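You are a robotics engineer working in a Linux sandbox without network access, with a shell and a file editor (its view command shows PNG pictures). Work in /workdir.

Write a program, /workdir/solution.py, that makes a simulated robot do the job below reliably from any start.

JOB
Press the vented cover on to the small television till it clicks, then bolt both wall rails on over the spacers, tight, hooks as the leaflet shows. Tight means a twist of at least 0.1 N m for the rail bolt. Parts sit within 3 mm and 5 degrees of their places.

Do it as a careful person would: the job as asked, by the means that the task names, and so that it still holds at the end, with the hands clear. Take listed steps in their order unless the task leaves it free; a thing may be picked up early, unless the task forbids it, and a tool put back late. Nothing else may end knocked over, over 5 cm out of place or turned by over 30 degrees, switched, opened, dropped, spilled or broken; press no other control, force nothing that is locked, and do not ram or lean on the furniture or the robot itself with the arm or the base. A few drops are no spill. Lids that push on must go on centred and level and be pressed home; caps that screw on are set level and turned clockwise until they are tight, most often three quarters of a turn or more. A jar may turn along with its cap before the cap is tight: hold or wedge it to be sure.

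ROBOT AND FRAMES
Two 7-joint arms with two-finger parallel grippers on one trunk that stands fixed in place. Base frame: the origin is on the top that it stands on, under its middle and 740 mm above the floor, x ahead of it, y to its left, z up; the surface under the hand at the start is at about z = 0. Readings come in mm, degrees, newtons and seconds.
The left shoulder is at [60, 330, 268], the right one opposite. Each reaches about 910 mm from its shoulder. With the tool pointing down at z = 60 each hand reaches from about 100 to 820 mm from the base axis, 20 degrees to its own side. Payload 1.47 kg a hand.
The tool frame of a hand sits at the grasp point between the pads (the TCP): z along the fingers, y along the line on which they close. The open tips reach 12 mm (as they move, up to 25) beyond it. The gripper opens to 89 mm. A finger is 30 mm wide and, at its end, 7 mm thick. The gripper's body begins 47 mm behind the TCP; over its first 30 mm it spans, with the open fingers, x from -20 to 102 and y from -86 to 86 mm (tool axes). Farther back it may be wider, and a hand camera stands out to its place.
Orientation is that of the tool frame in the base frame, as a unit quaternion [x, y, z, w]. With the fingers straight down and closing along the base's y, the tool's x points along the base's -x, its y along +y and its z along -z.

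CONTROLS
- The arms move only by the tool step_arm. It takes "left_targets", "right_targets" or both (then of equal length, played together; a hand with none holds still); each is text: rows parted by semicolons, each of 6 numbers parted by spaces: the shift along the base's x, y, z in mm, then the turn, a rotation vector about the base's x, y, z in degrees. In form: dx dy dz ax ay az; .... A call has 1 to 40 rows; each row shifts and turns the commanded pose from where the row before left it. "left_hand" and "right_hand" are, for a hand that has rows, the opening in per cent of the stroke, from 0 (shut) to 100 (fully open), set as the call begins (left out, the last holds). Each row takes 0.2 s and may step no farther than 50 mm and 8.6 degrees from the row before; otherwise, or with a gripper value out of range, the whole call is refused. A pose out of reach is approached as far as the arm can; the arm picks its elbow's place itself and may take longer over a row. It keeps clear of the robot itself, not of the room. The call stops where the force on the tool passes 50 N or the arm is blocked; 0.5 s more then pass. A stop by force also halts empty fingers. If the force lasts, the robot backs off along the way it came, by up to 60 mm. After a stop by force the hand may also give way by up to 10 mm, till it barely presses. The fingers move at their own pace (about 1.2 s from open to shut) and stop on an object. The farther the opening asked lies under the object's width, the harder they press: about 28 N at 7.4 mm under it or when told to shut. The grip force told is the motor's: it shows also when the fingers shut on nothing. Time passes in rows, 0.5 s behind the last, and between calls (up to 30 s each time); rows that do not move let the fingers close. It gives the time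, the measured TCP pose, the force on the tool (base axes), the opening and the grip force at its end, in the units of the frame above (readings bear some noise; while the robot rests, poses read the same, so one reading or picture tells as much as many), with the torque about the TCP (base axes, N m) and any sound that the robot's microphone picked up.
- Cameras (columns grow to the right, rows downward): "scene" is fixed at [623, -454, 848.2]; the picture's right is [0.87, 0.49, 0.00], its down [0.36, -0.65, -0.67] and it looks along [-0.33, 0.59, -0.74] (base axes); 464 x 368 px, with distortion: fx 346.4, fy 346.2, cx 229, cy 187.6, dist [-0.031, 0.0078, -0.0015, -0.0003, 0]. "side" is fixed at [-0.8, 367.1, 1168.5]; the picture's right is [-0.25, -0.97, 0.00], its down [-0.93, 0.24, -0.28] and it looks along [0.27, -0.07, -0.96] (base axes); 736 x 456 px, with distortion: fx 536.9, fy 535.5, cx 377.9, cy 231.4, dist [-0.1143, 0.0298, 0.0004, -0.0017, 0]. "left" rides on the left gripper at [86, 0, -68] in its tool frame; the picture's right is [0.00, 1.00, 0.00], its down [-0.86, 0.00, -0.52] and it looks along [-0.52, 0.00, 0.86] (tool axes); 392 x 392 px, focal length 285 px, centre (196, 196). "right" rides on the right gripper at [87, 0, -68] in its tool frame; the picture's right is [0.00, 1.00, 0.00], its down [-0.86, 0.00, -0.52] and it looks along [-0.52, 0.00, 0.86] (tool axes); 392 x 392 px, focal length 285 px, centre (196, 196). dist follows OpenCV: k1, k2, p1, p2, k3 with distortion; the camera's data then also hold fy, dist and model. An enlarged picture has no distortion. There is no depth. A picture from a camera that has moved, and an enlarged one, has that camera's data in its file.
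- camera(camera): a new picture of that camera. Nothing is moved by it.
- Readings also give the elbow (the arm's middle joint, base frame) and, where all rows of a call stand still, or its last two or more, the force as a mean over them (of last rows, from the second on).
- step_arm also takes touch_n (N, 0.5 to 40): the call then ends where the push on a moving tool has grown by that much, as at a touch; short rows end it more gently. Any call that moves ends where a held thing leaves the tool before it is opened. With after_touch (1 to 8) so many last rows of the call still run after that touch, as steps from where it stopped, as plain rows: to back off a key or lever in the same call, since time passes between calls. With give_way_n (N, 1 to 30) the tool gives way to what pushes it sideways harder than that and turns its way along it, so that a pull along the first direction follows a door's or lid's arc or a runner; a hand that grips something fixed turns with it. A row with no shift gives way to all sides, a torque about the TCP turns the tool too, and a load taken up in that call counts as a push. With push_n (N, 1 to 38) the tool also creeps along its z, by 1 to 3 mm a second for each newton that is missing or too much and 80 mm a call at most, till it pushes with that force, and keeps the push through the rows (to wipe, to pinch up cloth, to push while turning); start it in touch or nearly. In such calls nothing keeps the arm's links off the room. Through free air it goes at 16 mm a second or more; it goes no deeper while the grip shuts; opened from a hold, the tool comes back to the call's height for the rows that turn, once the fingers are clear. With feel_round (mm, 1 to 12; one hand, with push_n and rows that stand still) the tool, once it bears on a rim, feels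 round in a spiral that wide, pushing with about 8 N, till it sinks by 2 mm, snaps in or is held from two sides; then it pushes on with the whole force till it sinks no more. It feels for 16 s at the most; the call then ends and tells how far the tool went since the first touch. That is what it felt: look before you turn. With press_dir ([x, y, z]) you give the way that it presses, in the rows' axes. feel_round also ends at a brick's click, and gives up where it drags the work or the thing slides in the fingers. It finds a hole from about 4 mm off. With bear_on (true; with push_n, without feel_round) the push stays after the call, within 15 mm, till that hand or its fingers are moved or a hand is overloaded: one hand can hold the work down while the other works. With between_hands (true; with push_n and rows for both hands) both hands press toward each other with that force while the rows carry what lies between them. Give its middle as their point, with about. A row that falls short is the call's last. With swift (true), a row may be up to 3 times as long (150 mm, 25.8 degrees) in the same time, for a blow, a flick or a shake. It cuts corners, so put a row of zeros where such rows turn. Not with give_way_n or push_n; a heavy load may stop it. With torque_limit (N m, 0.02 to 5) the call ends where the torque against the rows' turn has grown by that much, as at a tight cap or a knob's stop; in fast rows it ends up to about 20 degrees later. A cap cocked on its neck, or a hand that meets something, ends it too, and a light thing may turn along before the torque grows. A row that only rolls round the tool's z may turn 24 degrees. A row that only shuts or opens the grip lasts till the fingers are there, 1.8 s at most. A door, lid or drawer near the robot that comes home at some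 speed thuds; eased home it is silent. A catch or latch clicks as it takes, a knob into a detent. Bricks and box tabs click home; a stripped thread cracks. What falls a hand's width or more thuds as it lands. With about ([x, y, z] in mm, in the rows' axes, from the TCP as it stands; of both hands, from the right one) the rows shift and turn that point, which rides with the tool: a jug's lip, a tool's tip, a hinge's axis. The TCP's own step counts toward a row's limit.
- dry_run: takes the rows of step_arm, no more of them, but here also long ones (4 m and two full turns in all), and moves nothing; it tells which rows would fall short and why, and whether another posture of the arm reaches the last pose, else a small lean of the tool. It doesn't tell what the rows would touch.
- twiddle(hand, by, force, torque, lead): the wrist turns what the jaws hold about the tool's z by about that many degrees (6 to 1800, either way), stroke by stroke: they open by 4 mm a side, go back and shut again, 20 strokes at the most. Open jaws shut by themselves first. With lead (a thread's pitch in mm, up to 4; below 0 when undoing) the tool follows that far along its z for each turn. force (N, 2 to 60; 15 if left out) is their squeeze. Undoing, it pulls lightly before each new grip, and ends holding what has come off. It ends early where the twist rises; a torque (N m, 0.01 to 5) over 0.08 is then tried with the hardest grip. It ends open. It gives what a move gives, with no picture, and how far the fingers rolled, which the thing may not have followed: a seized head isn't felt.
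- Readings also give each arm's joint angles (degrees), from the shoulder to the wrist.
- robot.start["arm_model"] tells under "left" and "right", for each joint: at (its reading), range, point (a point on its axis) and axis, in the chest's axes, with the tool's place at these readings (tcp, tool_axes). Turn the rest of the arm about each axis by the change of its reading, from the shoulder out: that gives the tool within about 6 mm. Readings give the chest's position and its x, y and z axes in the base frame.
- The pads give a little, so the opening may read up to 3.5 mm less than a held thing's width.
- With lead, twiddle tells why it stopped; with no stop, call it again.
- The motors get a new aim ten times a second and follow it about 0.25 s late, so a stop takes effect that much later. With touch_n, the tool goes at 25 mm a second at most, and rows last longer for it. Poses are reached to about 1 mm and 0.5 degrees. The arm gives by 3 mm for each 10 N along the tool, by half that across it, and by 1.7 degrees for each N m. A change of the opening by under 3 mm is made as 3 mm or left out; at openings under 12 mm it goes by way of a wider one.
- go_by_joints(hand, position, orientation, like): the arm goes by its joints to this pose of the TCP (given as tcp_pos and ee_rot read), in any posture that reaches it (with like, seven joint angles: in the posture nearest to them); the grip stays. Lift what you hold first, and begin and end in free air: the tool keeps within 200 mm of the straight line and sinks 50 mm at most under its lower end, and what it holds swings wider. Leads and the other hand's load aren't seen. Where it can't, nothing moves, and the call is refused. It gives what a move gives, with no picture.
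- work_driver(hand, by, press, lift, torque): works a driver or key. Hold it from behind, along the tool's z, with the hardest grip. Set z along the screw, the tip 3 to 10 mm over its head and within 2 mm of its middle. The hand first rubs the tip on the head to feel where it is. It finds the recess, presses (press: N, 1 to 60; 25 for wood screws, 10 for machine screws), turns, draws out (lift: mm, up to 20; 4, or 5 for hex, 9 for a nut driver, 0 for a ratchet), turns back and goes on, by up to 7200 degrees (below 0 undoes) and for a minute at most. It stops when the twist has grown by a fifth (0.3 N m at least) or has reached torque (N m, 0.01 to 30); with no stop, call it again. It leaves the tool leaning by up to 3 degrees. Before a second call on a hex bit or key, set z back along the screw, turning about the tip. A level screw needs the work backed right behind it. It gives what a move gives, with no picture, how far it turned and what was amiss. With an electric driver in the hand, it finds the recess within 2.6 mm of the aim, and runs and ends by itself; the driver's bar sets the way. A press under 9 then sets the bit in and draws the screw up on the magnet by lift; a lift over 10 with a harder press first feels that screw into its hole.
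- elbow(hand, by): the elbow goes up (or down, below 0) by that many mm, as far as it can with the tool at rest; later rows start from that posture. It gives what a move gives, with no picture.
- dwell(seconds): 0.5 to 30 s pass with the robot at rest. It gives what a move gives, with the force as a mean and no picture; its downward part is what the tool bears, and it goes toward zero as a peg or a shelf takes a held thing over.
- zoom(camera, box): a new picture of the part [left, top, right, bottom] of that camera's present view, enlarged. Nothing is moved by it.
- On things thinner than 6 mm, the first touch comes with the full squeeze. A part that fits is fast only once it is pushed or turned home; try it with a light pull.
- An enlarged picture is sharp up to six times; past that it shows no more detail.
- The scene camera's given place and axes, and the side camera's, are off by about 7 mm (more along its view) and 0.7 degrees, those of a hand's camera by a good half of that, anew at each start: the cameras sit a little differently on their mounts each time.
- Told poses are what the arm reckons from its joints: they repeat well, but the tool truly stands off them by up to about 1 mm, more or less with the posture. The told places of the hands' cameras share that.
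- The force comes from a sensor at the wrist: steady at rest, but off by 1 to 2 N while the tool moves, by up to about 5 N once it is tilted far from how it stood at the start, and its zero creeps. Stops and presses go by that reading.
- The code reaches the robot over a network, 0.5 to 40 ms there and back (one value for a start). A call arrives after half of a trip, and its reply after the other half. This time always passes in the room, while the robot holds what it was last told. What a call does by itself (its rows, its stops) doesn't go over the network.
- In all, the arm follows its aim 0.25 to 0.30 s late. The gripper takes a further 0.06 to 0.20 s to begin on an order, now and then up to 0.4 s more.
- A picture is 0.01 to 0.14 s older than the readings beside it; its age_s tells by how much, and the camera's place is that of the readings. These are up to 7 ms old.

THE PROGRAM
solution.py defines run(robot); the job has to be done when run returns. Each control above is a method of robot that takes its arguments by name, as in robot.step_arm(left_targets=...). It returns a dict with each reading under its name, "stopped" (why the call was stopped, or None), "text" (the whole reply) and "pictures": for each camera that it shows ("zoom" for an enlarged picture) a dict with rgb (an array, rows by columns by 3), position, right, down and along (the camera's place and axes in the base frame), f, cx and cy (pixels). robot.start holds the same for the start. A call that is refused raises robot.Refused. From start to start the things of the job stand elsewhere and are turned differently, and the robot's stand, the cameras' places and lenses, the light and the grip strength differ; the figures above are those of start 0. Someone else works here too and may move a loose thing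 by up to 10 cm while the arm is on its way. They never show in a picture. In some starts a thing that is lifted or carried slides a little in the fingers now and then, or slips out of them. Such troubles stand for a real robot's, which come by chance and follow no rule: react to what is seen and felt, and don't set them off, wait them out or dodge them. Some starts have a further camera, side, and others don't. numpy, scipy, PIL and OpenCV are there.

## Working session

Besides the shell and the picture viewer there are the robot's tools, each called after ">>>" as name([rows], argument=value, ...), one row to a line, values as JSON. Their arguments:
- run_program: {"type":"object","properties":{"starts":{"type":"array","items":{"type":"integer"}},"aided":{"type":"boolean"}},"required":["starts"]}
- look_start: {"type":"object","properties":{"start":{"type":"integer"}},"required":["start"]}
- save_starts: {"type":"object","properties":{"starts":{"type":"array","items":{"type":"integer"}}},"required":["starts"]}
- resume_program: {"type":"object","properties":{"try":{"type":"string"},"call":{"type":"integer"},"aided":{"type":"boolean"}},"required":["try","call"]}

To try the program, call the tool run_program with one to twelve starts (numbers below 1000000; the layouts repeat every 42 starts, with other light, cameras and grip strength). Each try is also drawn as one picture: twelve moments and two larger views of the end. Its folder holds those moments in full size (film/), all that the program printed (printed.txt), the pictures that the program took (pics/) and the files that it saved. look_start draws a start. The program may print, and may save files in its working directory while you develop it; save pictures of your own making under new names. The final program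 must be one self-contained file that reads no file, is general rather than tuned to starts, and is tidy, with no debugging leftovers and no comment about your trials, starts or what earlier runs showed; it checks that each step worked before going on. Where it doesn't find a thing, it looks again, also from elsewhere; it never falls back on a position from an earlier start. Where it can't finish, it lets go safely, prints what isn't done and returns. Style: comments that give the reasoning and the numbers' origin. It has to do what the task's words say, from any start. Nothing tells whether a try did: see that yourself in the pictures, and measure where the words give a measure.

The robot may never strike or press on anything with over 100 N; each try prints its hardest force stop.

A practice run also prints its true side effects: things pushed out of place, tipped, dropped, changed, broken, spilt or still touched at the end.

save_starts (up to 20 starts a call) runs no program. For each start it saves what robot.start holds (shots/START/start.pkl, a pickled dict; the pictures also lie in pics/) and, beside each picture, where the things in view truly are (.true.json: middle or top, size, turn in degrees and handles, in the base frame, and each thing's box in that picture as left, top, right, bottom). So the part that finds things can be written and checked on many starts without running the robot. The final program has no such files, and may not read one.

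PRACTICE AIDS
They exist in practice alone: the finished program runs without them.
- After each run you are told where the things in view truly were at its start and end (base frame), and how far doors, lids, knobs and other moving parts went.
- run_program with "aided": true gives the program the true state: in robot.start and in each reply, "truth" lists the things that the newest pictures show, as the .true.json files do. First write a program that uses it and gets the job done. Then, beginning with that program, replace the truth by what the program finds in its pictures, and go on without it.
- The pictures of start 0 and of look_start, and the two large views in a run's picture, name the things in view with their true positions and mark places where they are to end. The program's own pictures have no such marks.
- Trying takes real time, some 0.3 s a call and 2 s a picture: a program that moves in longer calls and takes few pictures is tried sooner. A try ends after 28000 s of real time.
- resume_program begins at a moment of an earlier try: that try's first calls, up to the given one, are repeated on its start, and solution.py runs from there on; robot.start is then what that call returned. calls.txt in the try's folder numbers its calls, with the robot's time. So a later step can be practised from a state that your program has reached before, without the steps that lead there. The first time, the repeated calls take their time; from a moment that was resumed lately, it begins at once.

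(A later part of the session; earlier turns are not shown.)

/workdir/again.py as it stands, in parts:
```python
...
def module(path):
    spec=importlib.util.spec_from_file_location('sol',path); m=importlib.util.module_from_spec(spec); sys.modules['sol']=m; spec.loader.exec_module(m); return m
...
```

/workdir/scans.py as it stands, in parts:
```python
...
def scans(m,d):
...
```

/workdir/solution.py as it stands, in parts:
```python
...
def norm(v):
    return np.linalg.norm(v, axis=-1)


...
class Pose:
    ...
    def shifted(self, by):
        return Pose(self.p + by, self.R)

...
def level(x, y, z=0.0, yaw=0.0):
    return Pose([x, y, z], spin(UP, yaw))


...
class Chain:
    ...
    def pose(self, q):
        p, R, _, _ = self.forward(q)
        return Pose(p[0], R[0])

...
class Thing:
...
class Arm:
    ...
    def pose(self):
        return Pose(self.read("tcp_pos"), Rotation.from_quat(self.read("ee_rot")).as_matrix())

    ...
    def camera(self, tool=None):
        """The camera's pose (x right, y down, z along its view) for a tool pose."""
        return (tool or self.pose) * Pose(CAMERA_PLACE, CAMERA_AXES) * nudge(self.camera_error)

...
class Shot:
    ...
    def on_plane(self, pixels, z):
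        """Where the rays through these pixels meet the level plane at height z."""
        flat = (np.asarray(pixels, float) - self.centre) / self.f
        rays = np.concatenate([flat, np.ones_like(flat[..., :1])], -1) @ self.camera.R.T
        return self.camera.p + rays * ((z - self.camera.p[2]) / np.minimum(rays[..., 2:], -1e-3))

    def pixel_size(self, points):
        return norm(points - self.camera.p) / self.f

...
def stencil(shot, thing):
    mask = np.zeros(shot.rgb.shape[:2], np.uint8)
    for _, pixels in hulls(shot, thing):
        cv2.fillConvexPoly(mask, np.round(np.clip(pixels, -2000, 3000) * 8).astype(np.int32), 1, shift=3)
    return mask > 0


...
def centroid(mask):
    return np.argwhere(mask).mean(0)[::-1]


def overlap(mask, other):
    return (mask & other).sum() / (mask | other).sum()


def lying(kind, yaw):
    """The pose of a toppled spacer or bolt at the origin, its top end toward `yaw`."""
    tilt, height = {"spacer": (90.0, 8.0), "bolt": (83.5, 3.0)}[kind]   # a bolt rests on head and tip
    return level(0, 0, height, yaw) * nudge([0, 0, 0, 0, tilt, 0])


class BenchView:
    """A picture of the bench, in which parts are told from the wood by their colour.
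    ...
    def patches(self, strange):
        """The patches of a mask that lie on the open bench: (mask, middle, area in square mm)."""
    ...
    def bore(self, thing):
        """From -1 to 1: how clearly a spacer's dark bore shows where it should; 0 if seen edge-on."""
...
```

```bash
cd /workdir && cat src/p5_scout.py src/dev.py src/x_drop.py
```

```text
# -------------------------------------------------------------------------------- looking round

NEEDED = {"cover": 1, "spacer": 4, "rail": 2, "bolt": 4, "driver": 1}
# What shows from above at a boss as the work goes on is always a light ring or spot:
# (height, inner radius, outer radius). Of a spacer under a rail only a patch shows in the slot.
MARKS = {"boss": (BOSS_TOP, 2.6, 8.25), "spacer": (69.0, 3.2, 8.0), "rail": (69.0, 0, 5.5),
         "bolt": (80.0, 0, 5.5), "tight": (75.0, 0, 5.5)}


class Scout:
    """Finds the set and the parts, and keeps the picture of the room up to date."""

    def __init__(self, robot):
        self.link, self.room = Link(robot), Room()
        self.arms = [Arm(self.link, side, self.room) for side in ("right", "left")]
        self.arms[0].other, self.arms[1].other = self.arms[::-1]
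        self.stages = ["boss"] * 4      # how far the work is at each boss
        self.tops = BOSSES.copy()       # where each spacer was seen on the set
        self.lost_at = None             # where a part was last missed

    def go(self, arm, q):
        arm.other.park()
        arm.travel(q)

    def view(self, arms, target, distance, turns=range(0, 360, 30), pitches=(20, 0)):
        """Point a camera at a place; `turns` count from the line from the arm's base to it."""
        options = []
        for arm in arms:
            turn, pitch = grid(turns, pitches)
            q, costs = arm.postures(*viewpoints(target, distance, bearing(target - arm.base) + turn, pitch))
            costs += abs(pitch - pitches[0]) / 20 + abs(q - arm.q).max(1) / 200 + 2 * arm.parked
            options += [(cost, arm, posture) for cost, posture in zip(costs, q) if np.isfinite(cost)]
        for _, arm, q in sorted(options, key=lambda option: option[0])[:3]:
            with suppress(Trouble):
                self.go(arm, q)
                return arm
        raise Trouble("no camera can be brought there")

    def find_tv(self):
        """Find the set by its circuit board and bosses, from high over the bench."""
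        arm = self.arms[0]
        for y in (0, -150, 120, -60):
            with suppress(Trouble):
                self.view([arm], np.array([350.0, y, 0]), 640, (150, 180, 210), (31, 20))
            board = find_board(arm.picture([0, 0, PICTURE, PICTURE]))
            if board is not None:
                frame = level(*board[:2], BOSS_TOP)
                scores, places = ring_scores(arm.look(frame.p, 230), frame, 110, *MARKS["boss"][1:])
                # The set lies as in the leaflet's view from above, its foot toward the robot.
                square, score = find_square([scores] * 4, places, range(-30, 31))
                if score > 0.4:
                    self.room.tv = square * level(0, 0, -BOSS_TOP)
                    arm.other.parked = False
                    return
        raise Trouble("the television was not found")

    def calibrate(self, arm):
        """Look at the bosses from all round: the camera's true mounting makes the views agree."""
        top, shots = self.room.tv([0, 0, BOSS_TOP]), []
        for turn, pitch, distance, aside in [
                (330, 25, 250, 60), (280, 0, 190, 0), (240, 20, 280, -80), (180, -12, 200, 0),
                (180, 10, 260, 80), (130, 25, 200, 0), (90, -5, 260, -70), (30, 15, 200, 0)]:
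            target = top + spin(UP, bearing(top - arm.base) + turn) @ [0, aside, 0]
            with suppress(Trouble):
                self.view([arm], target, distance, [turn], (pitch, pitch / 2, 0))
                shots.append(arm.look(top, 190))
        for rough in (True, False):
            sightings = []
            for shot in shots:
                square = self.room.tv * level(0, 0, BOSS_TOP)
                if rough:   # the mount is least sure along the view, which changes the square's size
                    maps = [ring_scores(shot, square.shifted(z * UP), 90, *MARKS["boss"][1:]) for z in range(-18, 19, 6)]
                    square, _ = max((find_square([scores] * 4, places, range(-3, 4)) for scores, places in maps),
                                    key=lambda result: result[1])
                for i, boss in enumerate(BOSSES):
                    reach = 3.5 if rough else 1.5
                    pose, agreement = fit(shot, BOSS, square * Pose(boss), [reach, reach, 0, 0, 0, 0], 1.0)
                    if agreement > 0.6:
                        sightings.append((shot, i, shot.project(pose.p)))
            if len(sightings) < 14:
                raise Trouble(f"the {arm.side} camera does not see the bosses")
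            arm.camera_error, self.room.tv, spread = calibrate(sightings, self.room.tv)
        note("cal", arm.side, len(sightings), round(spread, 2), "err", arm.camera_error.round(3).tolist(), "tv", np.r_[self.room.tv.p, self.room.tv.yaw].round(2).tolist())
        if spread > 1.0:    # the arm's own errors leave up to 0.4 mm
            raise Trouble(f"the {arm.side} camera's views do not agree")

    def mark(self, boss, stage=None):
        """Where the mark at a boss ought to be."""
        return self.room.tv(BOSSES[boss] + MARKS[stage or self.stages[boss]][0] * UP)

    def find_mark(self, arm, boss, stage=None, reach=4.0):
        """Where it is, as this arm's camera sees it from here; None if it is not within reach."""
        stage = stage or self.stages[boss]
        place = self.mark(boss, stage)
        shot = arm.look(place, 26 + 2 * reach)
        if stage == "rail":
            found = (find_slot(shot, Pose(place, self.room.tv.R)) or (None, None))[1]
        else:
            found = find_ring(shot, place, *MARKS[stage][1:], reach)
        note("mark", boss, stage, None if found is None else (found - place)[:2].round(1))
        return found

    def find_tv_again(self):
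        """Measure the set anew after it has been shifted; what is fitted to it has gone along."""
        old = self.room.tv
        for distance, half in ((300, 90), (480, 180)):
            arm = self.view([a for a in self.arms if not a.held], old([0, 0, 70]), distance, pitches=(31, 20))
            shot = arm.panorama()
            maps = [ring_scores(shot, old * level(0, 0, height), half, inner, outer)
                    for height, inner, outer in map(MARKS.get, self.stages)]
            square, score = find_square([scores for scores, _ in maps], maps[0][1], np.arange(-20, 20, 0.5))
            self.room.tv = level(*square.p[:2], 0, square.yaw)
            seen = [(boss, place) for boss in range(4) if (place := self.find_mark(arm, boss)) is not None]
            note("again", round(score, 2), len(seen), (self.room.tv.p - old.p).round(1), round(self.room.tv.yaw - old.yaw, 1))
            if len(seen) >= 3:
                self.room.tv = match(BOSSES[[boss for boss, _ in seen]], np.array([place for _, place in seen]))
                for thing in self.room.things:
                    if thing.fitted:
                        thing.pose = self.room.tv * old.inverse() * thing.pose
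                return
            self.room.tv = old
        raise Trouble("the television was not found again")

    def loose(self, kind):
        """The things of a kind that are on the bench, those that gave the least trouble first."""
        held = [arm.held for arm in self.arms]
        things = [t for t in self.room.things if t.kind == kind and not t.fitted and t not in held]
        return sorted(things, key=lambda thing: len(thing.failed))

    def scan(self, shot, close_up=False):
        """Bring the list of things up to date with a picture of the bench."""
        view, things = BenchView(shot, self.room), self.room.things
        fixed = [arm.held for arm in self.arms] + [t for t in things if t.fitted]
        things[:] = [t for t in things if t in fixed or not view.is_gone(t)]
        for new in view.things():
            new.certain = close_up
            near = 12 if new.kind in ("spacer", "bolt") else 25
            same = [t for t in things if t not in fixed and t.kind != "tool block"
                    and (t.kind == "driver") == (new.kind == "driver")
                    and norm((t.middle() - new.middle())[:2]) < (near if t.kind == new.kind else 12)]
            if new.kind == "other":
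                known = [p for t in things for p in t.prisms()]
                if not known or prism_gaps(new.pose.p, known) > 8:
                    things.append(new)
            elif same:
                old = same[0]
                if close_up or not old.certain or norm((old.middle() - new.middle())[:2]) > 5:
                    old.kind, old.pose, old.shape, old.certain = new.kind, new.pose, new.shape, close_up
            else:
                if new.kind in ("driver", "cover", "bolt block"):      # there is but one
                    gone = (new.kind, "tool block") if new.kind == "driver" else (new.kind,)
                    things[:] = [t for t in things if t.kind not in gone or t in fixed]
                things.append(new)
                if new.kind == "driver":
                    things.append(Thing("tool block", new.pose * level(0, 0, -6)))
        return view

    def survey(self, enough, near=None):
        """Look over the bench, each time at what is least seen, until `enough()`."""
        tv = self.room.tv
        cells = tv(np.column_stack(grid(range(-360, 360, 24), range(-600, 601, 24), [0.0])))
        standing = self.room.furniture() + self.arms[0].column() + self.arms[1].column()
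        cells = cells[self.room.on_bench(cells) & (prism_gaps(cells + UP, standing) > 0)]
        weights = np.ones(len(cells)) if near is None else 0.03 + np.exp(-norm((cells - near)[:, :2]) / 90)
        lookouts = []
        for arm in self.arms:
            x, y, turn, height, pitch = grid(range(160, 560, 120), range(-420, 421, 140),
                                             (90, 180, 270), (400, 540), (31, 12))
            targets = np.c_[x, tv.p[1] + y, 0 * x]
            p, R = viewpoints(targets, height, bearing(targets - arm.base) + turn, pitch)
            q, costs = arm.postures(p, R, [0])
            for i in np.flatnonzero(costs < 3):
                u, v, depth = arm.camera(Pose(p[i], R[i])).inverse()(cells).T
                u, v = abs(u / depth), v / depth    # the view spans 0.69; the fingers hide its lower corners
                lookouts.append((arm, q[i], costs[i], (u < 0.6) & (abs(v) < 0.6) & ((v < 0.15) | (u < 0.3))))
        for _ in range(14):
            if enough():
                return True
            gains = [weights[seen].sum() / (1 + 0.1 * cost + 0.5 * arm.parked + abs(q - arm.q).max() / 1000)
                     for arm, q, cost, seen in lookouts]
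            arm, q, _, seen = lookouts.pop(int(np.argmax(gains)))
            with suppress(Trouble):
                self.go(arm, q)
                view = self.scan(arm.panorama())
                bare = view.shot.sample(view.shot.project(cells[None]), view.strange)[0] < 0.5
                weights[seen] *= np.where(bare[seen], 0.15, 0.5)
                note("survey", arm.side, arm.pose.p.round(), {k: len(self.loose(k)) for k in (*NEEDED, "bolt block", "other")})
        return enough()




# ===== development only: record every call for offline replay
import pickle, time, traceback
class Rec:
    def __init__(s, robot):
        s._r = robot; s.start = robot.start; s.Refused = robot.Refused; s.log = []
    def __getattr__(s, name):
        def call(**kw):
            try:
                r = getattr(s._r, name)(**kw)
            except s._r.Refused as e:
                s.log.append((name, kw, str(e))); raise
            keep = dict(r); keep['pictures'] = {k: dict(p, rgb=cv2.imencode('.png', p['rgb'])[1]) for k, p in r.get('pictures', {}).items()}
            s.log.append((name, kw, keep))
            return r
        return call
_run = run
def run(robot):
    global REC
    REC = rec = Rec(robot); t0 = time.process_time()
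    try:
        _run(rec)
    except Exception:
        print(traceback.format_exc()[-1500:])
    finally:
        pickle.dump((robot.start, rec.log), open('rec.pkl', 'wb'))
        print('calls', len(rec.log), 'cpu', round(time.process_time() - t0))
LOG = []
def note(*a):
    if 'REC' not in globals(): return LOG.append(a)
    open('notes.txt', 'a').write(' '.join(str(x) for x in (len(REC.log), *a)).replace('\n', ' ') + '\n')
    if str(a[0]).startswith('TROUBLE'): print(len(REC.log), *a)
NAMES = {'spacer': 'rail spacer', 'bolt': 'rail bolt', 'rail': 'short wall rail', 'cover': 'vented cover', 'driver': 'electric cross screwdriver'}
def peek(arm):
    """aided runs only: log the true pose of the held thing against the believed one"""
    if 'truth' not in REC.start: return
    if arm is None or arm.held is None:
        T = REC._r.camera(camera='scene')['truth']; T = T['things'] if isinstance(T, dict) else T
        note('truth', [(t['name'][-8:], t['centre'], t.get('yaw'), t.get('tilt')) for t in T]); return
    T = REC._r.camera(camera=arm.side)['truth']; T = T['things'] if isinstance(T, dict) else T
    k = arm.held.kind; pose = arm.pose * arm.grip
    mid = pose([0, 0, {'spacer': 7, 'bolt': 13, 'rail': 13, 'cover': 19.5, 'driver': 153}[k]])
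    c = [t for t in T if t['name'] == NAMES[k]]
    if not c: note('peek', k, 'unseen'); return
    t = min(c, key=lambda t: norm(t['centre'] - mid))
    note('peek', k, 'off(tool)', ((t['centre'] - mid) @ arm.pose.R).round(1), 'tilt', t.get('tilt'), round(pose.tilt, 1), 'yaw', round(wrap(t['yaw'] - pose.yaw, 90)) if k in ('rail', 'cover', 'driver') else '')
# ===== development only: let go of a part once in each step, to practise the recovery
import random
DROPS = {'spacer': (8, 60), 'bolt': (8, 60)}
_persist, _take = Job.persist, Handler.take
def persist(self, step, *a):
    self.drop = True
    return _persist(self, step, *a)
def take(self, grasp):
    was_toppled = grasp.thing.toppled
    _take(self, grasp)
    kind, arm = grasp.thing.kind, grasp.arm
    if self.drop and kind in DROPS and not was_toppled:
        self.drop = False
        h = random.uniform(*DROPS[kind])
        arm.rise(h - arm.load.p[2] + arm.home.p[2])
        note('DROP', kind, round(h), arm.load.p.round())
        arm.step([STILL] + [np.r_[0, 0, 30, 0, 0, 0]] * 2, arm.width + 8); arm.set_opening(0)
        self.check_hold(arm)
Job.persist, Handler.take = persist, take
```

```bash
cd /workdir && cat src/p6_handle.py
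```

```text
# -------------------------------------------------------------------------------- taking things

# How far back along the fingers the hand first looks at a part, and where it measures it again.
HOVER = {"cover": 150.0, "spacer": 90.0, "rail": 140.0, "bolt": 80.0, "driver": 110.0}
NEAR = {"cover": 40.0, "spacer": 30.0, "rail": 40.0, "bolt": 30.0, "driver": 80.0}
# How far over its place a part arrives: clear of all that can be on the set by then.
OVER_SEAT = {"cover": 55.0, "spacer": 50.0, "rail": 60.0, "bolt": 55.0, "driver": 30.0}


@dataclass
class Grasp:
    arm: Arm
    thing: Thing
    tool: Pose          # in the thing's frame
    width: float
    opening: float
    q: np.ndarray = None


def grips(thing):
    """The ways to take a thing: (tool pose in its frame, width held, opening, cost).

    The fingers close level, but may lean about that line where the hand has no room upright.
    """
    pitches = [0] if thing.kind == "driver" else [0, 10, -10, 20, -20, 30, -30, 40, -40]
    # Turns of the hand, places along x, width, opening, and the height of the fingers' lowest
    # corner: as low as lets them stay clear of the cover or the rail once the part is in its place.
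    ways = {
        "cover": [((0, 180), (0,), 36, 54, 25.0), ((90, 270), (5,), 70, 84, 25.0)],
        "spacer": [(range(0, 360, 15), (0,), 16, 28, 6.0)],
        "rail": [((0, 180), (0, -25, 25, -50), 34, 42, 2.0)],
        "bolt": [(range(0, 360, 15), (0,), 11, 24, 18.5)],
        # The red end of the direction bar, at +y, would hide the bit from the camera.
        "driver": [((0, 90, 180), (0,), 42, 64, 157.0)],
    }[thing.kind]
    for rank, (yaws, places, width, opening, low) in enumerate(ways):
        for yaw, x, pitch in zip(*grid(yaws, places, pitches)):
            R = down(yaw, pitch)
            # A leaning pad is a V that points down, so hold a small part close to its corner.
            inset = max(4, 15 - abs(pitch) / 2) if width < 20 else 15
            on_pad = [-np.sign(pitch) * (15 - inset), 0, finger_reach(width)]
            height = low + inset * abs(np.sin(np.radians(pitch)))
            cost = rank + abs(x) / 25 + abs(pitch) / 8 + (pitch < 0) * abs(pitch) / 25
            yield Pose([x, 0, height] - R @ on_pad, R), width, opening, cost


def edge_grips(thing):
    """The ways to take a spacer or bolt from right beside something, with the hand leaning away.

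    The part is held near the pads' upper corner, so that little of them sticks out behind it.
    Their lower corner is then 1.5 mm over the bench at least, but too low for the part's seat.
    """
    width, height = {"spacer": (16, 11.5), "bolt": (11, 24.0)}[thing.kind]
    for yaw, pitch in zip(*grid(range(0, 360, 15), [15, -15, 25, -25, 33, -33, 45])):
        lean = np.radians(abs(pitch))
        inset = min(25, (height - 1.5 - 3 * np.cos(lean)) / np.sin(lean))
        on_pad = [-np.sign(pitch) * (15 - inset), 0, finger_reach(width) - 3]
        R = down(yaw, pitch)
        yield Pose(height * UP - R @ on_pad, R), width, width + 10, abs(pitch) / 25


def righting_grips(thing):
    """The ways to take a toppled spacer or bolt such that a quarter turn of the hand stands it up.

    The hand lies nearly flat either when it takes the part or when it sets it down. The places
    given for a corner of the pads keep them 1.3 mm over the bench both times.
    """
    width, ways = {"spacer": (16, [(180, 70, 15, (6.7, 0, 29.5)), (0, -20, -15, (6.7, 0, 11.6))]),
                   "bolt": (11, [(180, 60, 15, (4.8, 0, 27.5)), (0, -20, -15, (4.2, 0, 22.0))])}[thing.kind]
    for rank, (yaw, pitch, corner, place) in enumerate(ways):
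        R = down(yaw, pitch)
        yield Pose(place - R @ [corner, 0, finger_reach(width)], R), width, width + 14, rank


def lying_grips(thing):
    """The ways to take a toppled spacer or bolt only to lay it where there is room to stand it up."""
    width, thickest = {"spacer": (16, 7), "bolt": (11, 24)}[thing.kind]
    for yaw, pitch in zip(*grid([0, 180], [0, 15, -15, 30, -30, 45])):
        R = down(yaw, pitch)
        on_pad = [-np.sign(pitch) * 12, 0, finger_reach(width)]
        tool = Pose([thickest, 0, 1.3 + 3 * abs(R[2, 0])] - R @ on_pad, R)
        yield lying(thing.kind, 0).inverse() * tool, width, width + 10, 10 + abs(pitch) / 8


def held_as(kind, grip):
    """A part's pose in the tool frame; a round part's x is turned into the fingers' middle plane."""
    if kind not in ("spacer", "bolt"):
        return grip
    return grip * level(0, 0, 0, bearing(grip.R[1, :2] @ [[0, -1], [1, 0]]))


def seat_options(kind, seat):
    """The poses that will do for a part. Fingers that hold a bolt have to lie along the rail."""
    turns = {"spacer": range(0, 360, 30), "bolt": (0, 180), "driver": range(0, 360, 30)}.get(kind, (0,))
    return [seat * level(0, 0, 0, yaw) for yaw in turns]


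def stack(poses):
    return np.array([pose.p for pose in poses]), np.array([pose.R for pose in poses])


def held_outline(kind, eye):
    """The edges of a part between the fingers that show from `eye`, in the part's frame."""
    toward = bearing(eye)
    near, far = (toward - 60, toward + 60), (toward + 120, toward + 240)
    if kind == "spacer":
        return np.r_[circle(8, 14 * UP, 0, 14, near), circle(8, 14 * UP, 0, 18, far),
                     circle(3.2, 14 * UP, 0, 20), circle(8, 0, 0, 18, near)]
    if kind == "bolt":
        return np.r_[circle(5.5, 22 * UP, 0, 12, near), circle(4.4, 26 * UP, 0, 24),
                     circle(2.95, 1.1 * UP, 0, 20, (toward - 80, toward + 80))]
    if kind == "cover":
        holes = np.concatenate([circle(8.5, boss + 23 * UP, 0, 24) for boss in BOSSES])
        return np.r_[pierced(holes, eye, 2), oblong(0, 80, 85, 23, 0, 5)]
    if kind == "rail":
        return np.r_[pierced(rail_slots(0, 2), eye, 2), oblong(90, 10, 15, 26, 1)]
    # The lower edge of the driver's blue body; the bit itself mirrors whatever is round it.
    return moved(line([21, -13, 114.5], [21, 13, 114.5], 1, 16), level(0, 0, 0, 90 * round(toward / 90)))


class Handler(Scout):
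    """Takes parts from the bench, carries them and puts them down."""

    def plan_grasp(self, thing, options, seats=()):
        """The best of these ways to take a thing, by an arm that can also bring it to all `seats`."""
        p, R = stack([thing.pose * option[0] for option in options])
        openings = np.array([option[2] for option in options])
        best = (np.inf, None)
        for arm in self.arms:
            if norm(thing.pose.p - arm.base) > 850:
                continue
            costs = np.array([option[3] for option in options]) + 0.7 * arm.parked
            for tried, axes in thing.failed:    # within some 25 degrees of a grasp that failed
                costs += 3 * (tried is arm) * ((R * axes).sum((1, 2)) > 2.8)
            hovers = np.zeros((len(options), 7))
            for opening in np.unique(openings):
                some = openings == opening
                hovers[some], cost = self.plan_approach(arm, thing, p[some], R[some], opening)
                costs[some] += cost
            onward = {}
            for i in np.argsort(costs):
                if costs[i] >= best[0]:
                    break
                tool, width, opening, _ = options[i]
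                grip = held_as(thing.kind, tool.inverse())
                key = tuple(np.r_[grip.p, grip.R[0]].round(1))
                if key not in onward:
                    onward[key] = max((self.plan_seat(arm, thing, grip, width, seat)[2] for seat in seats), default=0)
                if costs[i] + onward[key] < best[0]:
                    best = (costs[i] + onward[key], Grasp(arm, thing, tool, width, opening, hovers[i]))
        return best[1]

    def plan_approach(self, arm, thing, p, R, opening):
        """For each tool pose at a thing: the posture to start from, and the cost of the way in."""
        around = dict(opening=opening, ignore=[thing], snug=True)
        q, costs = arm.postures(p, R, **around)
        for back in np.array([0.3, 0.6, 1.0]) * HOVER[thing.kind]:
            live = np.flatnonzero(np.isfinite(costs))
            if len(live):
                q[live], reached = arm.chain.solve(p[live] - back * R[live, :, 2], R[live], q[live])
                costs[live[~reached | (arm.gaps(q[live], with_other=False, **around) < 6)]] = np.inf
        return q, costs + arm.chain.strain(q) / 2

    def plan_seat(self, arm, thing, grip, width, seat):
        """The best of a part's allowed poses in a seat: (that pose, the posture over it, cost)."""
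        options = seat_options(thing.kind, seat)
        extra = np.zeros(len(options))
        if thing.kind == "driver":      # at full stretch the bit may lean a little toward the arm
            axis = np.cross(UP, arm.base - seat.p * [1, 1, 0])
            leans = [0, 1.5, 3]
            extra = np.repeat(leans, len(options))
            options = [Pose(o.p, spin(axis / norm(axis), lean) @ o.R) for lean in leans for o in options]
        p, R = stack([option * grip.inverse() for option in options])
        # A grasp is chosen to leave room at the seat, but once made is not given up for a millimetre.
        clearance, least_gap = (4, 0) if arm.held else (0, 6)
        q, costs = arm.postures(p + clearance * UP, R, least_gap=least_gap, opening=width, ignore=[thing], snug=True)
        q, reached = arm.chain.solve(p + OVER_SEAT[thing.kind] * UP, R, q)
        costs = np.where(reached, costs + extra + arm.chain.strain(q) / 2 + abs(q - arm.q)[:, 6] / 400, np.inf)
        return options[costs.argmin()], q[costs.argmin()], costs.min()

    def measure(self, arm, thing):
        """Measure a thing on the bench from close by; False if it is not where it was."""
        if thing.kind == "driver":
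            found = list(BenchView(arm.look(thing.pose([0, 0, 220]), 90), self.room).drivers())
            pose, agreement = (found[0].pose, 1) if found else (None, 0)
        else:
            small = thing.kind in ("spacer", "bolt")
            view = BenchView(arm.look(thing.middle(), 60 if small else 260), self.room)
            pose, agreement = view.refine(thing, 4 if small else 6)
            note("bore", round(view.bore(replace(thing, pose=pose)), 2), round(agreement, 2))
            if view.bore(replace(thing, pose=pose)) < -0.5:      # it does not stand or lie as it seemed to
                agreement = 0
        note("measure", thing.kind, round(agreement, 2), None if pose is None else (pose.p - thing.pose.p).round(1))
        if agreement < 0.5 or norm(pose.p - thing.pose.p) > 6:
            return False
        thing.pose = pose
        return True

    def take(self, grasp):
        """Go to a thing, make sure of its place on the way down, grip it and lift it."""
        arm, thing, planned = grasp.arm, grasp.thing, grasp.thing.pose
        thing.failed.append((arm, planned.R @ grasp.tool.R))
        self.go(arm, grasp.q)
        hover, self.lost_at = arm.aim, planned.p
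        if thing.kind != "driver":
            self.scan(arm.picture([0, 0, PICTURE, PICTURE]))
        moved_by = norm(thing.pose(25 * np.eye(3)) - planned(25 * np.eye(3))).max()
        if thing not in self.room.things or moved_by > 8 or not self.measure(arm, thing):
            seen = thing.pose
            if thing.kind in ("spacer", "bolt"):
                self.scan(arm.look(thing.middle(), 80), close_up=True)
            if thing in self.room.things and thing.pose is seen is planned:
                self.room.things.remove(thing)
            raise Trouble(f"the {thing.kind} is not where it was")
        tool, near = thing.pose * grasp.tool, level(0, 0, -NEAR[thing.kind])
        if np.isinf(self.plan_approach(arm, thing, *stack([tool]), grasp.opening)[1][0]) or not arm.can_move(tool):
            raise Trouble(f"the hand has no room at the {thing.kind}")
        try:
            arm.move(tool * near, opening=grasp.opening)
            if not self.measure(arm, thing):
                raise Trouble(f"the {thing.kind} has been moved")
            tool = thing.pose * grasp.tool
            arm.settle(tool * near)
            self.close_on(arm, thing, Pose(tool.p + arm.aim.p - (tool * near).p, tool.R), grasp.width, grasp.opening)
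        except Trouble:
            arm.move(arm.aim * level(0, 0, -NEAR[thing.kind]))
            arm.move(hover)
            if thing.kind != "driver":
                self.scan(arm.picture([0, 0, PICTURE, PICTURE]))
            raise
        thing.failed.pop()
        arm.home = thing.pose
        note("grip", thing.kind, arm.side, arm.opening, (tool.p - arm.pose.p).round(1), round(180 - tool.tilt))
        arm.grip = held_as(thing.kind, Pose(arm.pose.p, tool.R).inverse() * thing.pose)
        arm.grip.p[1] = 0       # the fingers have centred it
        if thing.kind not in ("cover", "rail") and not thing.toppled:
            self.measure_grip(arm, lifted=False)
        arm.move(arm.aim * level(0, 0, -HOVER[thing.kind]))
        self.measure_grip(arm)

    def close_on(self, arm, thing, tool, width, opening):
        """Feel the way to a tool pose and grip the thing that should be there."""
        if arm.move(tool, touch_n=7)["stopped"] and norm(arm.pose.p - tool.p) > 3:
            raise Trouble(f"the fingers met something on the way to the {thing.kind}")
        arm.set_opening(0)
        if not -4 < arm.opening - width < 2:      # the pads give by up to 3.5 mm
            arm.set_opening(opening)
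            raise Trouble(f"the {thing.kind} is not between the fingers")
        arm.held, arm.width, thing.fitted = thing, arm.opening, False

    def fetch(self, kind, seats):
        """Have a part of this kind in a hand that can bring it to all `seats`; gives that arm."""
        for arm in self.arms:
            if arm.held:
                return arm
        if not self.loose(kind) and not self.survey(lambda: bool(self.loose(kind)), self.lost_at):
            raise Trouble(f"no {kind} is to be found")
        small = kind in ("spacer", "bolt")
        for second_look in (False, True):
            for thing in self.loose(kind) if second_look else ():
                with suppress(Trouble):     # from afar a part may seem toppled or hemmed in when it is not
                    arm = self.view(self.arms, thing.middle(), 260, pitches=(10, 25, -8, -20))
                    self.scan(arm.panorama())
                    if small:
                        self.scan(arm.look(thing.middle(), 80), close_up=True)
            for thing in self.loose(kind):
                if not (thing.toppled or small and len(thing.failed) > 1):
                    if grasp := self.plan_grasp(thing, list(grips(thing)), seats):
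                        self.take(grasp)
                        return grasp.arm
        for thing in self.loose(kind) if small else ():
            ways = (righting_grips, lying_grips) if thing.toppled else (edge_grips, grips)
            if grasp := self.plan_grasp(thing, [option for way in ways for option in way(thing)]):
                self.take(grasp)
                self.set_down(grasp.arm)
                raise Trouble(f"a {kind} had first to be moved to a free spot")
        raise Trouble(f"no hand can take a {kind}")

    def check_hold(self, arm):
        """Notice a part that has left the fingers: they have then shut."""
        if arm.held and arm.opening < arm.width - 3:
            thing, arm.held, self.lost_at = arm.held, None, arm.pose.p
            self.room.things.remove(thing)
            raise Trouble(f"the {thing.kind} slipped out of the fingers")

    def measure_grip(self, arm, lifted=True):
        """Look how a part sits in the fingers.

        Till it is lifted its height is known, and the picture tells how far along the pads it is.
        From then on it can slide down and tip. One picture cannot tell that from a slide along the
        pads, which its weight does not cause.
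        """
        self.check_hold(arm)
        kind, load = arm.held.kind, arm.load
        height, width, grain = {"spacer": (5, 44, 0.5), "bolt": (11, 50, 0.5), "driver": (100, 60, 0.7)}.get(kind, (15, 400, 1.3))
        shot = arm.look(load(height * UP), width)
        if kind == "driver":
            shot = shot.showing(150 + 80 * np.log((shot.rgb[..., 2] + 8) / (shot.rgb[..., 0] + 8)).clip(0, 1))
        # A frame in the middle of the pads with the part's z and the line on which they close.
        across, upward = np.array([0.0, 1, 0]), arm.grip.R[:, 2]
        pad = Pose([0, 0, 18], np.c_[np.cross(across, upward), across, upward])
        outline = moved(held_outline(kind, load.inverse()(shot.camera.p)), pad.inverse() * arm.grip)
        spans = [0, 0.5, 10, 0, 8, 0] if lifted else [2.5, 0.5, 0, 0, 0, 0]
        if kind == "driver":            # one edge tells one thing
            spans = [0, 0, 14, 0, 0, 0] if lifted else [3, 0, 0, 0, 0, 0]
        pose, agreement = fit(shot, outline, shot.tool * pad, spans, grain)
        if lifted:      # a glint can pass for an edge: a far-off fit has to be clearly the better one
            close_by = fit(shot, outline, shot.tool * pad, np.minimum(spans, grain), grain)
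            pose, agreement = close_by if close_by[1] > agreement - 0.1 else (pose, agreement)
        change = (shot.tool * pad).inverse() * pose
        note("in hand", kind, int(lifted), change.p.round(1), round(turn_between(np.eye(3), change.R)[1], 1), round(agreement, 2))
        # Less than three grains is no slide, but the error of this measurement.
        slid = norm(change(outline[:, :3]) - outline[:, :3]).mean() > 3 * grain
        if agreement > 0.5 and (slid or not lifted):
            arm.grip = pad * change * pad.inverse() * arm.grip
        peek(arm)

    def bring(self, arm, seat):
        """Carry what an arm holds to over its seat; gives the pose that it is to have there."""
        seat, q, cost = self.plan_seat(arm, arm.held, arm.grip, arm.width, seat)
        if np.isinf(cost):
            self.set_down(arm)
            raise Trouble("the part sat in the fingers so that it could not be brought to its place")
        self.go(arm, q)
        self.measure_grip(arm)
        return seat

    def hold_at(self, arm, seat, height, within=0.4):
        arm.settle((seat * arm.grip.inverse()).shifted(height * UP), within)
        self.check_hold(arm)

    def lower(self, arm, seat, stride, force):
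        """Lower the held part till it touches; gives how far over its seat it still is."""
        arm.rise(seat.p[2] - arm.load.p[2] - 1.5, stride=stride, touch_n=force)
        self.check_hold(arm)
        return arm.load.p[2] - seat.p[2]

    def let_go(self, arm, pose, opening, height):
        """Leave the held thing at `pose` and draw the hand straight up; gives where the hand was."""
        tool = arm.pose
        arm.held.pose, arm.held = pose, None
        arm.set_opening(opening)
        arm.rise(height, stride=20)
        arm.aim = arm.pose
        return tool

    def resting_places(self, arm):
        """Poses in which the held thing could be left, the best first.

        That is where it was taken from, but for a small part a free spot: upright if the grip
        allows it, else lying such that it can then be stood up.
        """
        thing = arm.held
        if thing.kind not in ("spacer", "bolt"):
            yield arm.home
            return
        spots = arm.home.p * [1, 1, 0] + np.column_stack(grid(*[range(-400, 401, 50)] * 2, [0]))
        room = np.minimum(prism_gaps(spots, self.room.prisms([thing])),
                          prism_gaps(spots, arm.column() + arm.other.column()) - 55)
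        usable = self.room.on_bench(spots, 80) & (spots[:, 0] > 100) & (room > 45)
        spots = spots[usable][np.argsort((norm(spots - arm.home.p) - 2 * room.clip(0, 120))[usable])]
        yield from (level(*spot) for spot in spots[:16])
        for spot in spots[:6] if thing.toppled else ():
            for yaw in range(0, 360, 45):
                place = level(*spot) * lying(thing.kind, yaw)
                if self.plan_grasp(replace(thing, pose=place), list(righting_grips(thing))):
                    yield place

    def set_down(self, arm):
        """Put the held thing on the bench, or the driver into its block."""
        thing, opening = arm.held, arm.width + 12
        spins = range(0, 360, 30) if thing.kind in ("spacer", "bolt") else [0]
        for rest in self.resting_places(arm):
            places = [rest * level(0, 0, 0, yaw) for yaw in spins if rest.tilt < 20 or yaw % 180 == 0]
            q, costs = self.plan_approach(arm, thing, *stack([place * arm.grip.inverse() for place in places]), opening)
            if np.isfinite(costs.min()):
                break
        else:
            raise Trouble(f"the {thing.kind} cannot be set down")
        place = places[costs.argmin()]
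        self.go(arm, q[costs.argmin()])
        self.measure_grip(arm)
        if thing.kind == "driver":
            rest = self.sheathe(arm, place)
        else:
            self.hold_at(arm, place, 15, within=2)
            self.lower(arm, place, 1, 2.5)
        thing.failed.clear()
        thing.certain = False
        self.let_go(arm, rest, opening, NEAR[thing.kind] + 20)

    def sheathe(self, arm, home):
        """Put the driver's bit into the hole in its block, which is 4.8 mm in radius and 64 deep."""
        mouth = home([0, 0, 64])
        for reach in (5, 50):
            hole = find_ring(arm.look(mouth, 30 + 2 * reach), mouth, 4.8, 0, reach)
            note("hole", None if hole is None else (hole - mouth).round(1))
            if hole is not None:
                break
        else:
            raise Trouble("the hole in the driver's block was not found")
        home = home.shifted(hole - mouth)
        self.hold_at(arm, home, 70, within=0.6)
        if self.lower(arm, home, 4, 5) > 6:     # the tip or the bit's shoulder is on the rim
            arm.press(5, feel_round=4)
            self.lower(arm, home, 4, 8)
        note("home", arm.load.p[2] - home.p[2])
        if arm.load.p[2] - home.p[2] > 6:
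            raise Trouble("the driver does not go into its block")
        return home
```

```bash
cd /workdir && cat src/p7_job.py; cat /tmp/det.py; cat scans.py
```

```text
# -------------------------------------------------------------------------------------- the job

# Height of each part's underside in its place; a bolt first rests on its thread, 5 mm short of tight.
SEAT = {"cover": 36.5, "spacer": BOSS_TOP, "rail": 69.0, "bolt": 54.0}
ATTEMPTS = 8


class Shifted(Trouble):
    """The set is not where it was measured."""


def hears(reply, *sounds):
    return any(line.startswith("heard") and sound in line for line in reply["text"].splitlines() for sound in sounds)


class Job(Handler):
    def seat(self, kind, *bosses):
        return self.room.tv * Pose(BOSSES[list(bosses)].mean(0) + SEAT[kind] * UP)

    def sight(self, arm, boss, reach=6.0):
        """The level shift from where the mark at a boss ought to be to where this camera sees it.

        The arm's errors differ with its posture, so each place is measured from right over it.
        """
        place = self.find_mark(arm, boss, reach=reach)
        if place is None:
            raise Shifted("the television is not where it was")
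        return place - self.mark(boss)

    def fit_cover(self):
        seat = self.seat("cover", 0, 1, 2, 3)
        arm = self.fetch("cover", [seat])
        self.bring(arm, seat)
        self.hold_at(arm, seat, 14)
        height = self.lower(arm, seat, 2, 6)
        note("cover touch", round(height, 1))
        # Push fits take up to 24 N. If 35 do nothing, the cover rests on something: feel for its seat.
        snapped = any(hears(arm.press(force, **options), "snap", "click")
                      for force, options in ((10, {}), (30, {}), (35, {}), (8, {"feel_round": 4}), (35, {})))
        note("cover", round(arm.load.p[2] - seat.p[2], 1), snapped, arm.read("ft_force"))
        self.check_hold(arm)
        if not snapped:
            arm.rise(10, stride=3)      # the arm's give under that push
            arm.aim = arm.pose
            if not arm.rise(10, stride=1, touch_n=8)["stopped"]:    # it came along with a light pull
                raise Shifted("the cover did not snap on")
        arm.held.fitted = True
        self.let_go(arm, seat, arm.width + 14, 60)

    def fit_spacer(self, boss):
        arm = self.fetch("spacer", [self.seat("spacer", boss)])
        seat = self.bring(arm, self.seat("spacer", boss))
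        seat = seat.shifted(self.sight(arm, boss))
        self.hold_at(arm, seat, 12)
        height = self.lower(arm, seat, 1, 3)
        note("spacer touch", round(height, 1))
        if height > 2:      # on the rim of its well in the cover, which is 4.5 mm deep
            arm.press(6, feel_round=3)
            self.check_hold(arm)
            note("spacer felt", round(arm.load.p[2] - seat.p[2], 1))
            if arm.load.p[2] - seat.p[2] > 2.5:
                raise Trouble("the spacer does not go into its well")
        thing, width, thing.fitted = arm.held, arm.width, True
        tool = self.let_go(arm, seat, 26, 40)
        top = self.find_mark(arm, boss, "spacer")
        if top is None or norm((top - seat.p)[:2]) > 2.2:   # one that stands 4.5 mm high shows 2.7 mm off
            self.close_on(arm, thing, tool, width, 26)
            raise Shifted("the spacer does not sit in its well")
        self.stages[boss] = "spacer"
        # Pressing and feeling can shift the set a little; the four spacers tell where it now is.
        self.tops[boss] = self.room.tv.inverse()(top)
        if all(stage == "spacer" for stage in self.stages):
            self.room.tv = self.room.tv * match(BOSSES, self.tops)

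    def fit_rail(self, *bosses):
        seat = self.seat("rail", *bosses)
        arm = self.fetch("rail", [seat])
        self.bring(arm, seat)
        # Held 45 mm aside, the rail leaves the spacer under the camera in view.
        aside = seat.R[:, 1] * 45 * np.sign(seat.inverse()(arm.base)[1])
        self.hold_at(arm, seat.shifted(aside), OVER_SEAT["rail"], within=2)
        aim = seat.shifted(self.sight(arm, min(bosses, key=lambda b: norm(self.mark(b) - arm.camera().p))))
        self.hold_at(arm, aim, OVER_SEAT["rail"], within=2)
        self.hold_at(arm, aim, 14)
        thing, width = arm.held, arm.width
        for _ in range(4):
            height = self.lower(arm, aim, 1, 3)
            note("rail touch", round(height, 1))
            thing.fitted = True
            tool = self.let_go(arm, seat, 42, 90)
            error = self.rail_error(arm, bosses)
            # The bolts will pull the rail into line, but along it their slots leave 3 mm of play.
            note("rail error", error and (error.p[:2].round(1), round(error.yaw, 2)))
            if error and abs(error.p[0]) < 1.4 and abs(error.p[1]) + abs(error.R[1, 0]) * 50 < 1.1:
                for boss in bosses:
                    self.stages[boss] = "rail"
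                return
            arm.move(tool.shifted(20 * UP))
            self.close_on(arm, thing, tool, width, 42)
            if error is None:
                raise Shifted("the rail's slots are not over the spacers")
            aim = level(*arm.load.p[:2], seat.p[2], arm.load.yaw) * error.inverse()
            arm.rise(4, stride=2)
            self.hold_at(arm, aim, 4, within=0.25)
        raise Trouble("the rail does not stay in its place")

    def rail_error(self, arm, bosses):
        """A rail's pose as counted from the bores of its two spacers, or None where they do not show."""
        offsets = []
        for boss in bosses:
            place = Pose(self.mark(boss, "rail"), self.room.tv.R)
            found = find_slot(arm.look(place.p, 36), place)
            if not found:
                return None
            offsets.append(np.subtract(*found) @ place.R)
        ends = BOSSES[list(bosses)] * [1, 0, 0]
        return match(ends, ends + offsets)

    def fit_bolt(self, boss):
        arm = self.fetch("bolt", [self.seat("bolt", boss)])
        seat = self.bring(arm, self.seat("bolt", boss))
        place = Pose(self.mark(boss), self.room.tv.R)
        eye = arm.camera().p - place.p
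        if eye[2] < 1.3 * norm(eye[:2]):    # the rail's hook hides the slot from a lower camera
            arm.rise(1.3 * norm(eye[:2]) - eye[2])
        found = find_slot(arm.look(place.p, 36), place)
        if not found:
            raise Shifted("the slot for the bolt is not where it was")
        slot, bore = found
        seat = seat.shifted(bore - place.p)
        # The slot is only 1 mm wider than the bolt: go in at its middle and draw the rail into line.
        self.hold_at(arm, seat.shifted(0.7 * ((slot - bore) @ place.R[:, 1]) * place.R[:, 1]), 21)
        height = self.lower(arm, seat, 1, 2.5)
        note("bolt touch", round(height, 1), (bore - place.p)[:2].round(1))
        if 3 < height < 16:     # on the spacer; the rail's floor would stop it at 17
            self.hold_at(arm, seat, height + 0.5, within=0.3)
            height = self.lower(arm, seat, 1, 2.5)
            note("bolt touch 2", round(height, 1))
        if height > 3:
            arm.press(4, feel_round=3)
            self.check_hold(arm)
            note("bolt felt", round(arm.load.p[2] - seat.p[2], 1))
            if arm.load.p[2] - seat.p[2] > 5:
                raise Trouble("the bolt does not go into its hole")
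        # Opened by 3 mm, the fingers are still 1 mm clear of the rail's walls.
        arm.held.fitted = True
        self.let_go(arm, seat, 14, 40)
        head = self.find_mark(arm, boss, "bolt")
        if head is None:
            raise Trouble("the bolt is not in its hole")
        self.stages[boss] = "bolt"

    def tighten(self, boss):
        heads = [self.room.tv * Pose(place + MARKS["bolt"][0] * UP) for place in BOSSES]
        arm = self.fetch("driver", heads)
        head = self.bring(arm, heads[boss])
        head = head.shifted(self.sight(arm, boss, reach=12))
        self.hold_at(arm, head, 6, within=0.7)
        # The driver's clutch clicks when the bolt is tight. Its bit is then 2.7 mm in the head.
        reply = self.link("work_driver", hand=arm.side, by=3600, press=12, lift=4)
        arm.aim = arm.pose
        tool, depth = arm.pose, MARKS["tight"][0] - arm.load.p[2]
        note("drive", round(head.tilt, 1), round(depth, 1), (arm.load.p - head.p)[:2].round(1), arm.read("wrist_torque"), [l for l in reply["text"].split("\n") if l.startswith(("heard", "stopped"))])
        arm.move(arm.aim * level(0, 0, -7), stride=0.7)     # eased out: a jerk can drag the set along
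        arm.rise(OVER_SEAT["driver"], stride=10)
        arm.aim = arm.pose
        self.measure_grip(arm)      # the driver may have slid in the fingers on its way down
        depth = max(depth, MARKS["tight"][0] - (tool * arm.grip).p[2])
        if "twist has grown" not in reply["text"] or depth < 0.5:
            raise Trouble("the bolt was not driven home")
        self.stages[boss] = "tight"

    def put_driver_back(self):
        for arm in self.arms:
            if arm.held:
                self.set_down(arm)

    def persist(self, step, *arguments):
        """Try a step till it works, with a fresh look or a fresh grip after each failure."""
        for attempt in range(ATTEMPTS):
            try:
                return step(*arguments)
            except Trouble as trouble:
                reason = trouble
                note("TROUBLE", step.__name__, arguments, trouble)
                peek(None)
            with suppress(Trouble):
                self.back_off()
            with suppress(Trouble):
                if isinstance(reason, Shifted):
                    self.find_tv_again()
                for arm in self.arms:
                    if arm.held and attempt % 3 == 2:
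                        self.set_down(arm)
        raise reason

    def back_off(self):
        """Draw the hands up from the work."""
        for arm in self.arms:
            lowest = arm.load.p[2] if arm.held else arm.pose.p[2] - 25
            if lowest < 110:
                arm.rise(8, stride=2)
                arm.rise(110 - lowest, stride=15)
                arm.aim = arm.pose
            self.check_hold(arm)

    def prepare(self):
        for arm in self.arms:       # clear of the driver and the leaflet, wherever they are
            arm.rise(max(1.0, 330 - arm.pose.p[2]))
        self.find_tv()
        for arm in self.arms:
            self.calibrate(arm)
        self.survey(lambda: all(len(self.loose(kind)) >= count for kind, count in NEEDED.items()))
        self.room.surveyed = True

    def run(self):
        steps = [("find the television and the parts", self.prepare), ("press the cover on", self.fit_cover)]
        steps += [(f"set spacer {i + 1}", self.fit_spacer, i) for i in range(4)]
        steps += [("lay the left rail", self.fit_rail, 2, 3), ("lay the right rail", self.fit_rail, 0, 1)]
        steps += [(f"put in bolt {i + 1}", self.fit_bolt, i) for i in range(4)]
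        steps += [(f"tighten bolt {i + 1}", self.tighten, i) for i in range(4)]
        steps += [("put the driver back", self.put_driver_back)]
        try:
            while steps:
                self.persist(*steps[0][1:])
                steps.pop(0)
            print("Done: the cover is on and both rails are bolted tight.")
        except Trouble as trouble:
            print(f"Stopped, as {trouble}. Not done:", ", ".join(name for name, *_ in steps))
        for arm in self.arms:
            if arm.held:
                with suppress(Trouble):
                    self.set_down(arm)
            with suppress(Trouble):
                arm.park()


def run(robot):
    Job(robot).run()
"""detection of small parts over all recorded scans: phantoms, wrong kinds, misses"""
import sys,pickle; sys.path.insert(0,'/workdir')
import numpy as np,cv2,again as A
from scans import scans
m=A.module('solution.py')
def go(d):
    out=[]; good=0
    for n,shot,room,T in scans(m,d):
        for t in T:
            if t['kind'] in('rail','cover'): room.things.append(m.Thing(t['kind'],m.level(*t['centre'][:2],t['foot_top_z'][0],t['yaw']+90)))
        v=m.BenchView(shot,room); v.covers=v.rails=v.bolt_blocks=lambda:()
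        for th in v.things():
            if th.kind not in('spacer','bolt'): continue
            dist,t=min(((np.hypot(*(th.middle()-t['centre'])[:2]),t) for t in T if t['kind'] in('spacer','bolt')),default=(999,None),key=lambda r:r[0])
            if dist<7 and t['kind']==th.kind and (45<t['tilt']<135)==th.toppled: good+=1; continue
            u,w=shot.project(th.middle()).astype(int); crop=cv2.getRectSubPix(shot.rgb.clip(0,255).astype(np.uint8),(64,64),(int(u),int(w)))
            im=cv2.resize(crop[...,::-1],(128,128)); cv2.putText(im,f'{th.kind[0]}{"L"*th.toppled} d{min(dist,99):.0f} {len(shot.rgb)}',(1,11),0,.42,(0,255,255),1); cv2.putText(im,f'{d[5:8]}_{d[14:]} {n}',(1,124),0,.42,(0,255,255),1); out.append(im)
    return out,good
if __name__=='__main__':
    from multiprocessing import Pool
    from mont import mont
    with Pool(2) as p: R=p.map(go,sys.argv[1:],1)
    ims=[i for o,_ in R for i in o]; print('good',sum(g for _,g in R),'odd',len(ims)); mont(ims[:96],'v/a.png',12,1.0)
"""scans(m, run_dir): yields (call, shot, room, truth) for every bench picture of an aided run"""
import re,numpy as np
from dataclasses import replace
from rec import load,shots
KIND={'rail spacer':'spacer','rail bolt':'bolt','short wall rail':'rail','vented cover':'cover','electric cross screwdriver':'driver','tool block':'tool block','cross screwdriver':'other'}
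def scans(m,d):
    st,log=load(d); errs={}; first=0
    for l in open(d+'/notes.txt'):
        w=l.split()
        if w[1]=='cal':
            a,b=re.findall(r'\[.*?\]',l); errs[w[2]]=np.array(eval(a)); tv=eval(b); first=int(w[0])
    if len(errs)<2: return
    q=[]
    for n,side,shot,rd,raw in shots(log,st,m,errs):
        box=log[n-1][1]['box']
        if n<=first: continue
        T=log[n-1][2].get('truth',[]); T=T['things'] if isinstance(T,dict) else T
        if box==[0,0,392,392]: q=[(shot,T)]
        elif box==[0,0,196,196]: q=[(shot,T)]; continue
        elif box in([196,0,392,196],[0,196,196,392]): q.append((shot,T)); continue
        elif box==[196,196,392,392] and len(q)==3:
            q.append((shot,T)); a,b,c,e=(s.rgb for s,_ in q)
            u=np.hstack([a,b*a[:,-2:].sum()/b[:,:2].sum()]); l=np.hstack([c,e*c[:,-2:].sum()/e[:,:2].sum()])
            shot=replace(q[0][0],rgb=np.vstack([u,l*u[-2:].sum()/l[:2].sum()]))
        else: q=[]; continue
        if shot.opening<80 and box==[0,0,392,392] and rd[side+'_finger_force']>3: continue
        truth=[]
        for _,T in q:
            for t in T:
                if t['name'] in KIND and not any(o['name']==t['name'] and o['centre']==t['centre'] for o in truth): truth.append(t)
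        room=m.Room(); room.tv=m.level(tv[0],tv[1],0,tv[3]); room.surveyed=True
        for t in truth:
            if KIND[t['name']]=='tool block':
                room.things+= [m.Thing('tool block',m.level(*t['centre'][:2],0,t['yaw'])),m.Thing('driver',m.level(*t['centre'][:2],6,t['yaw']))]
        yield n,shot,room,[dict(t,kind=KIND[t['name']]) for t in truth]
        q=[]
```

```bash
cd /workdir && ls runs | tr '\n' ' ' && cat > /tmp/sc.py <<'EOF'
"""score margins upright vs lying for all free patches and huddled ones"""
import sys,pickle; sys.path.insert(0,'/workdir')
import numpy as np,cv2,again as A
from scipy import ndimage
from scans import scans
m=A.module('solution.py')
def ident(v,mask,hidden=np.False_):
    guesses=[m.Thing(k,m.level(0,0)) for k in('spacer','bolt')]
    guesses+=[m.Thing('spacer',m.lying('spacer',y)) for y in range(0,180,10)]+[m.Thing('bolt',m.lying('bolt',y)) for y in range(0,360,10)]
    aim=m.centroid(mask); S=[];B=[]
    for g in guesses:
        z=g.middle()[2]
        g.pose=g.pose.shifted(v.shot.on_plane(aim,z)-g.middle())
        g.pose=g.pose.shifted(v.shot.on_plane(aim,z)-v.shot.on_plane(m.centroid(m.stencil(v.shot,g)),z))
        S.append(m.overlap(m.stencil(v.shot,g)&~hidden,mask)); B.append(v.bore(g))
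    return guesses,np.array(S),np.array(B)
def go(d):
    out=[]
    for n,shot,room,T in scans(m,d):
        v=m.BenchView(shot,room)
        for mask,middle,area in v.patches(v.strange>0.5):
            if not 60<area<520: continue
            dist,t=min(((np.hypot(*(middle-t['centre'])[:2]),t) for t in T if t['kind'] in('spacer','bolt')),default=(999,None),key=lambda r:r[0])
            G,S,B=ident(v,mask)
            ray=middle-shot.camera.p
            out.append(dict(run=d,n=n,res=len(shot.rgb),px=float(shot.pixel_size(middle)),elev=float(np.degrees(np.arcsin(-ray[2]/m.norm(ray)))),dist=dist,kind=t and t['kind'],tilt=t and t['tilt'],S=S,B=B,middle=middle))
    return out
if __name__=='__main__':
    from multiprocessing import Pool
    with Pool(2) as p: R=p.map(go,sys.argv[1:],1)
    pickle.dump([r for o in R for r in o],open('/tmp/sc.pkl','wb'))
EOF
time python3 /tmp/sc.py runs/025_* runs/028_* runs/029_* 2>&1 | tail
```

```text
004_start0 005_start0 006_start0 007_start0 008_start0 009_start0 010_start0 011_start0 012_start0 013_start0 013_start3 013_start38 014_start11 014_start14 014_start18 014_start23 014_start28 014_start3 014_start35 014_start38 014_start39 014_start5 015_start14 015_start18 015_start3 016_start100 016_start101 016_start102 016_start103 016_start104 016_start105 016_start106 016_start107 017_start102 018_start23 019_start23 020_start108 020_start109 020_start110 020_start111 021_start112 021_start113 021_start114 021_start115 021_start116 021_start117 021_start118 021_start119 021_start120 021_start121 021_start122 021_start123 022_start108 023_start108 024_start108 025_start118 025_start124 025_start125 025_start126 025_start127 025_start128 025_start129 025_start130 025_start131 025_start132 025_start133 025_start134 026_start132 027_start132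 028_start126 028_start132 028_start133 028_start137 028_start140 028_start149 028_start155 028_start165 029_start141 029_start142 029_start143 029_start149 
real	2m34.188s
user	4m1.843s
sys	0m3.371s
```

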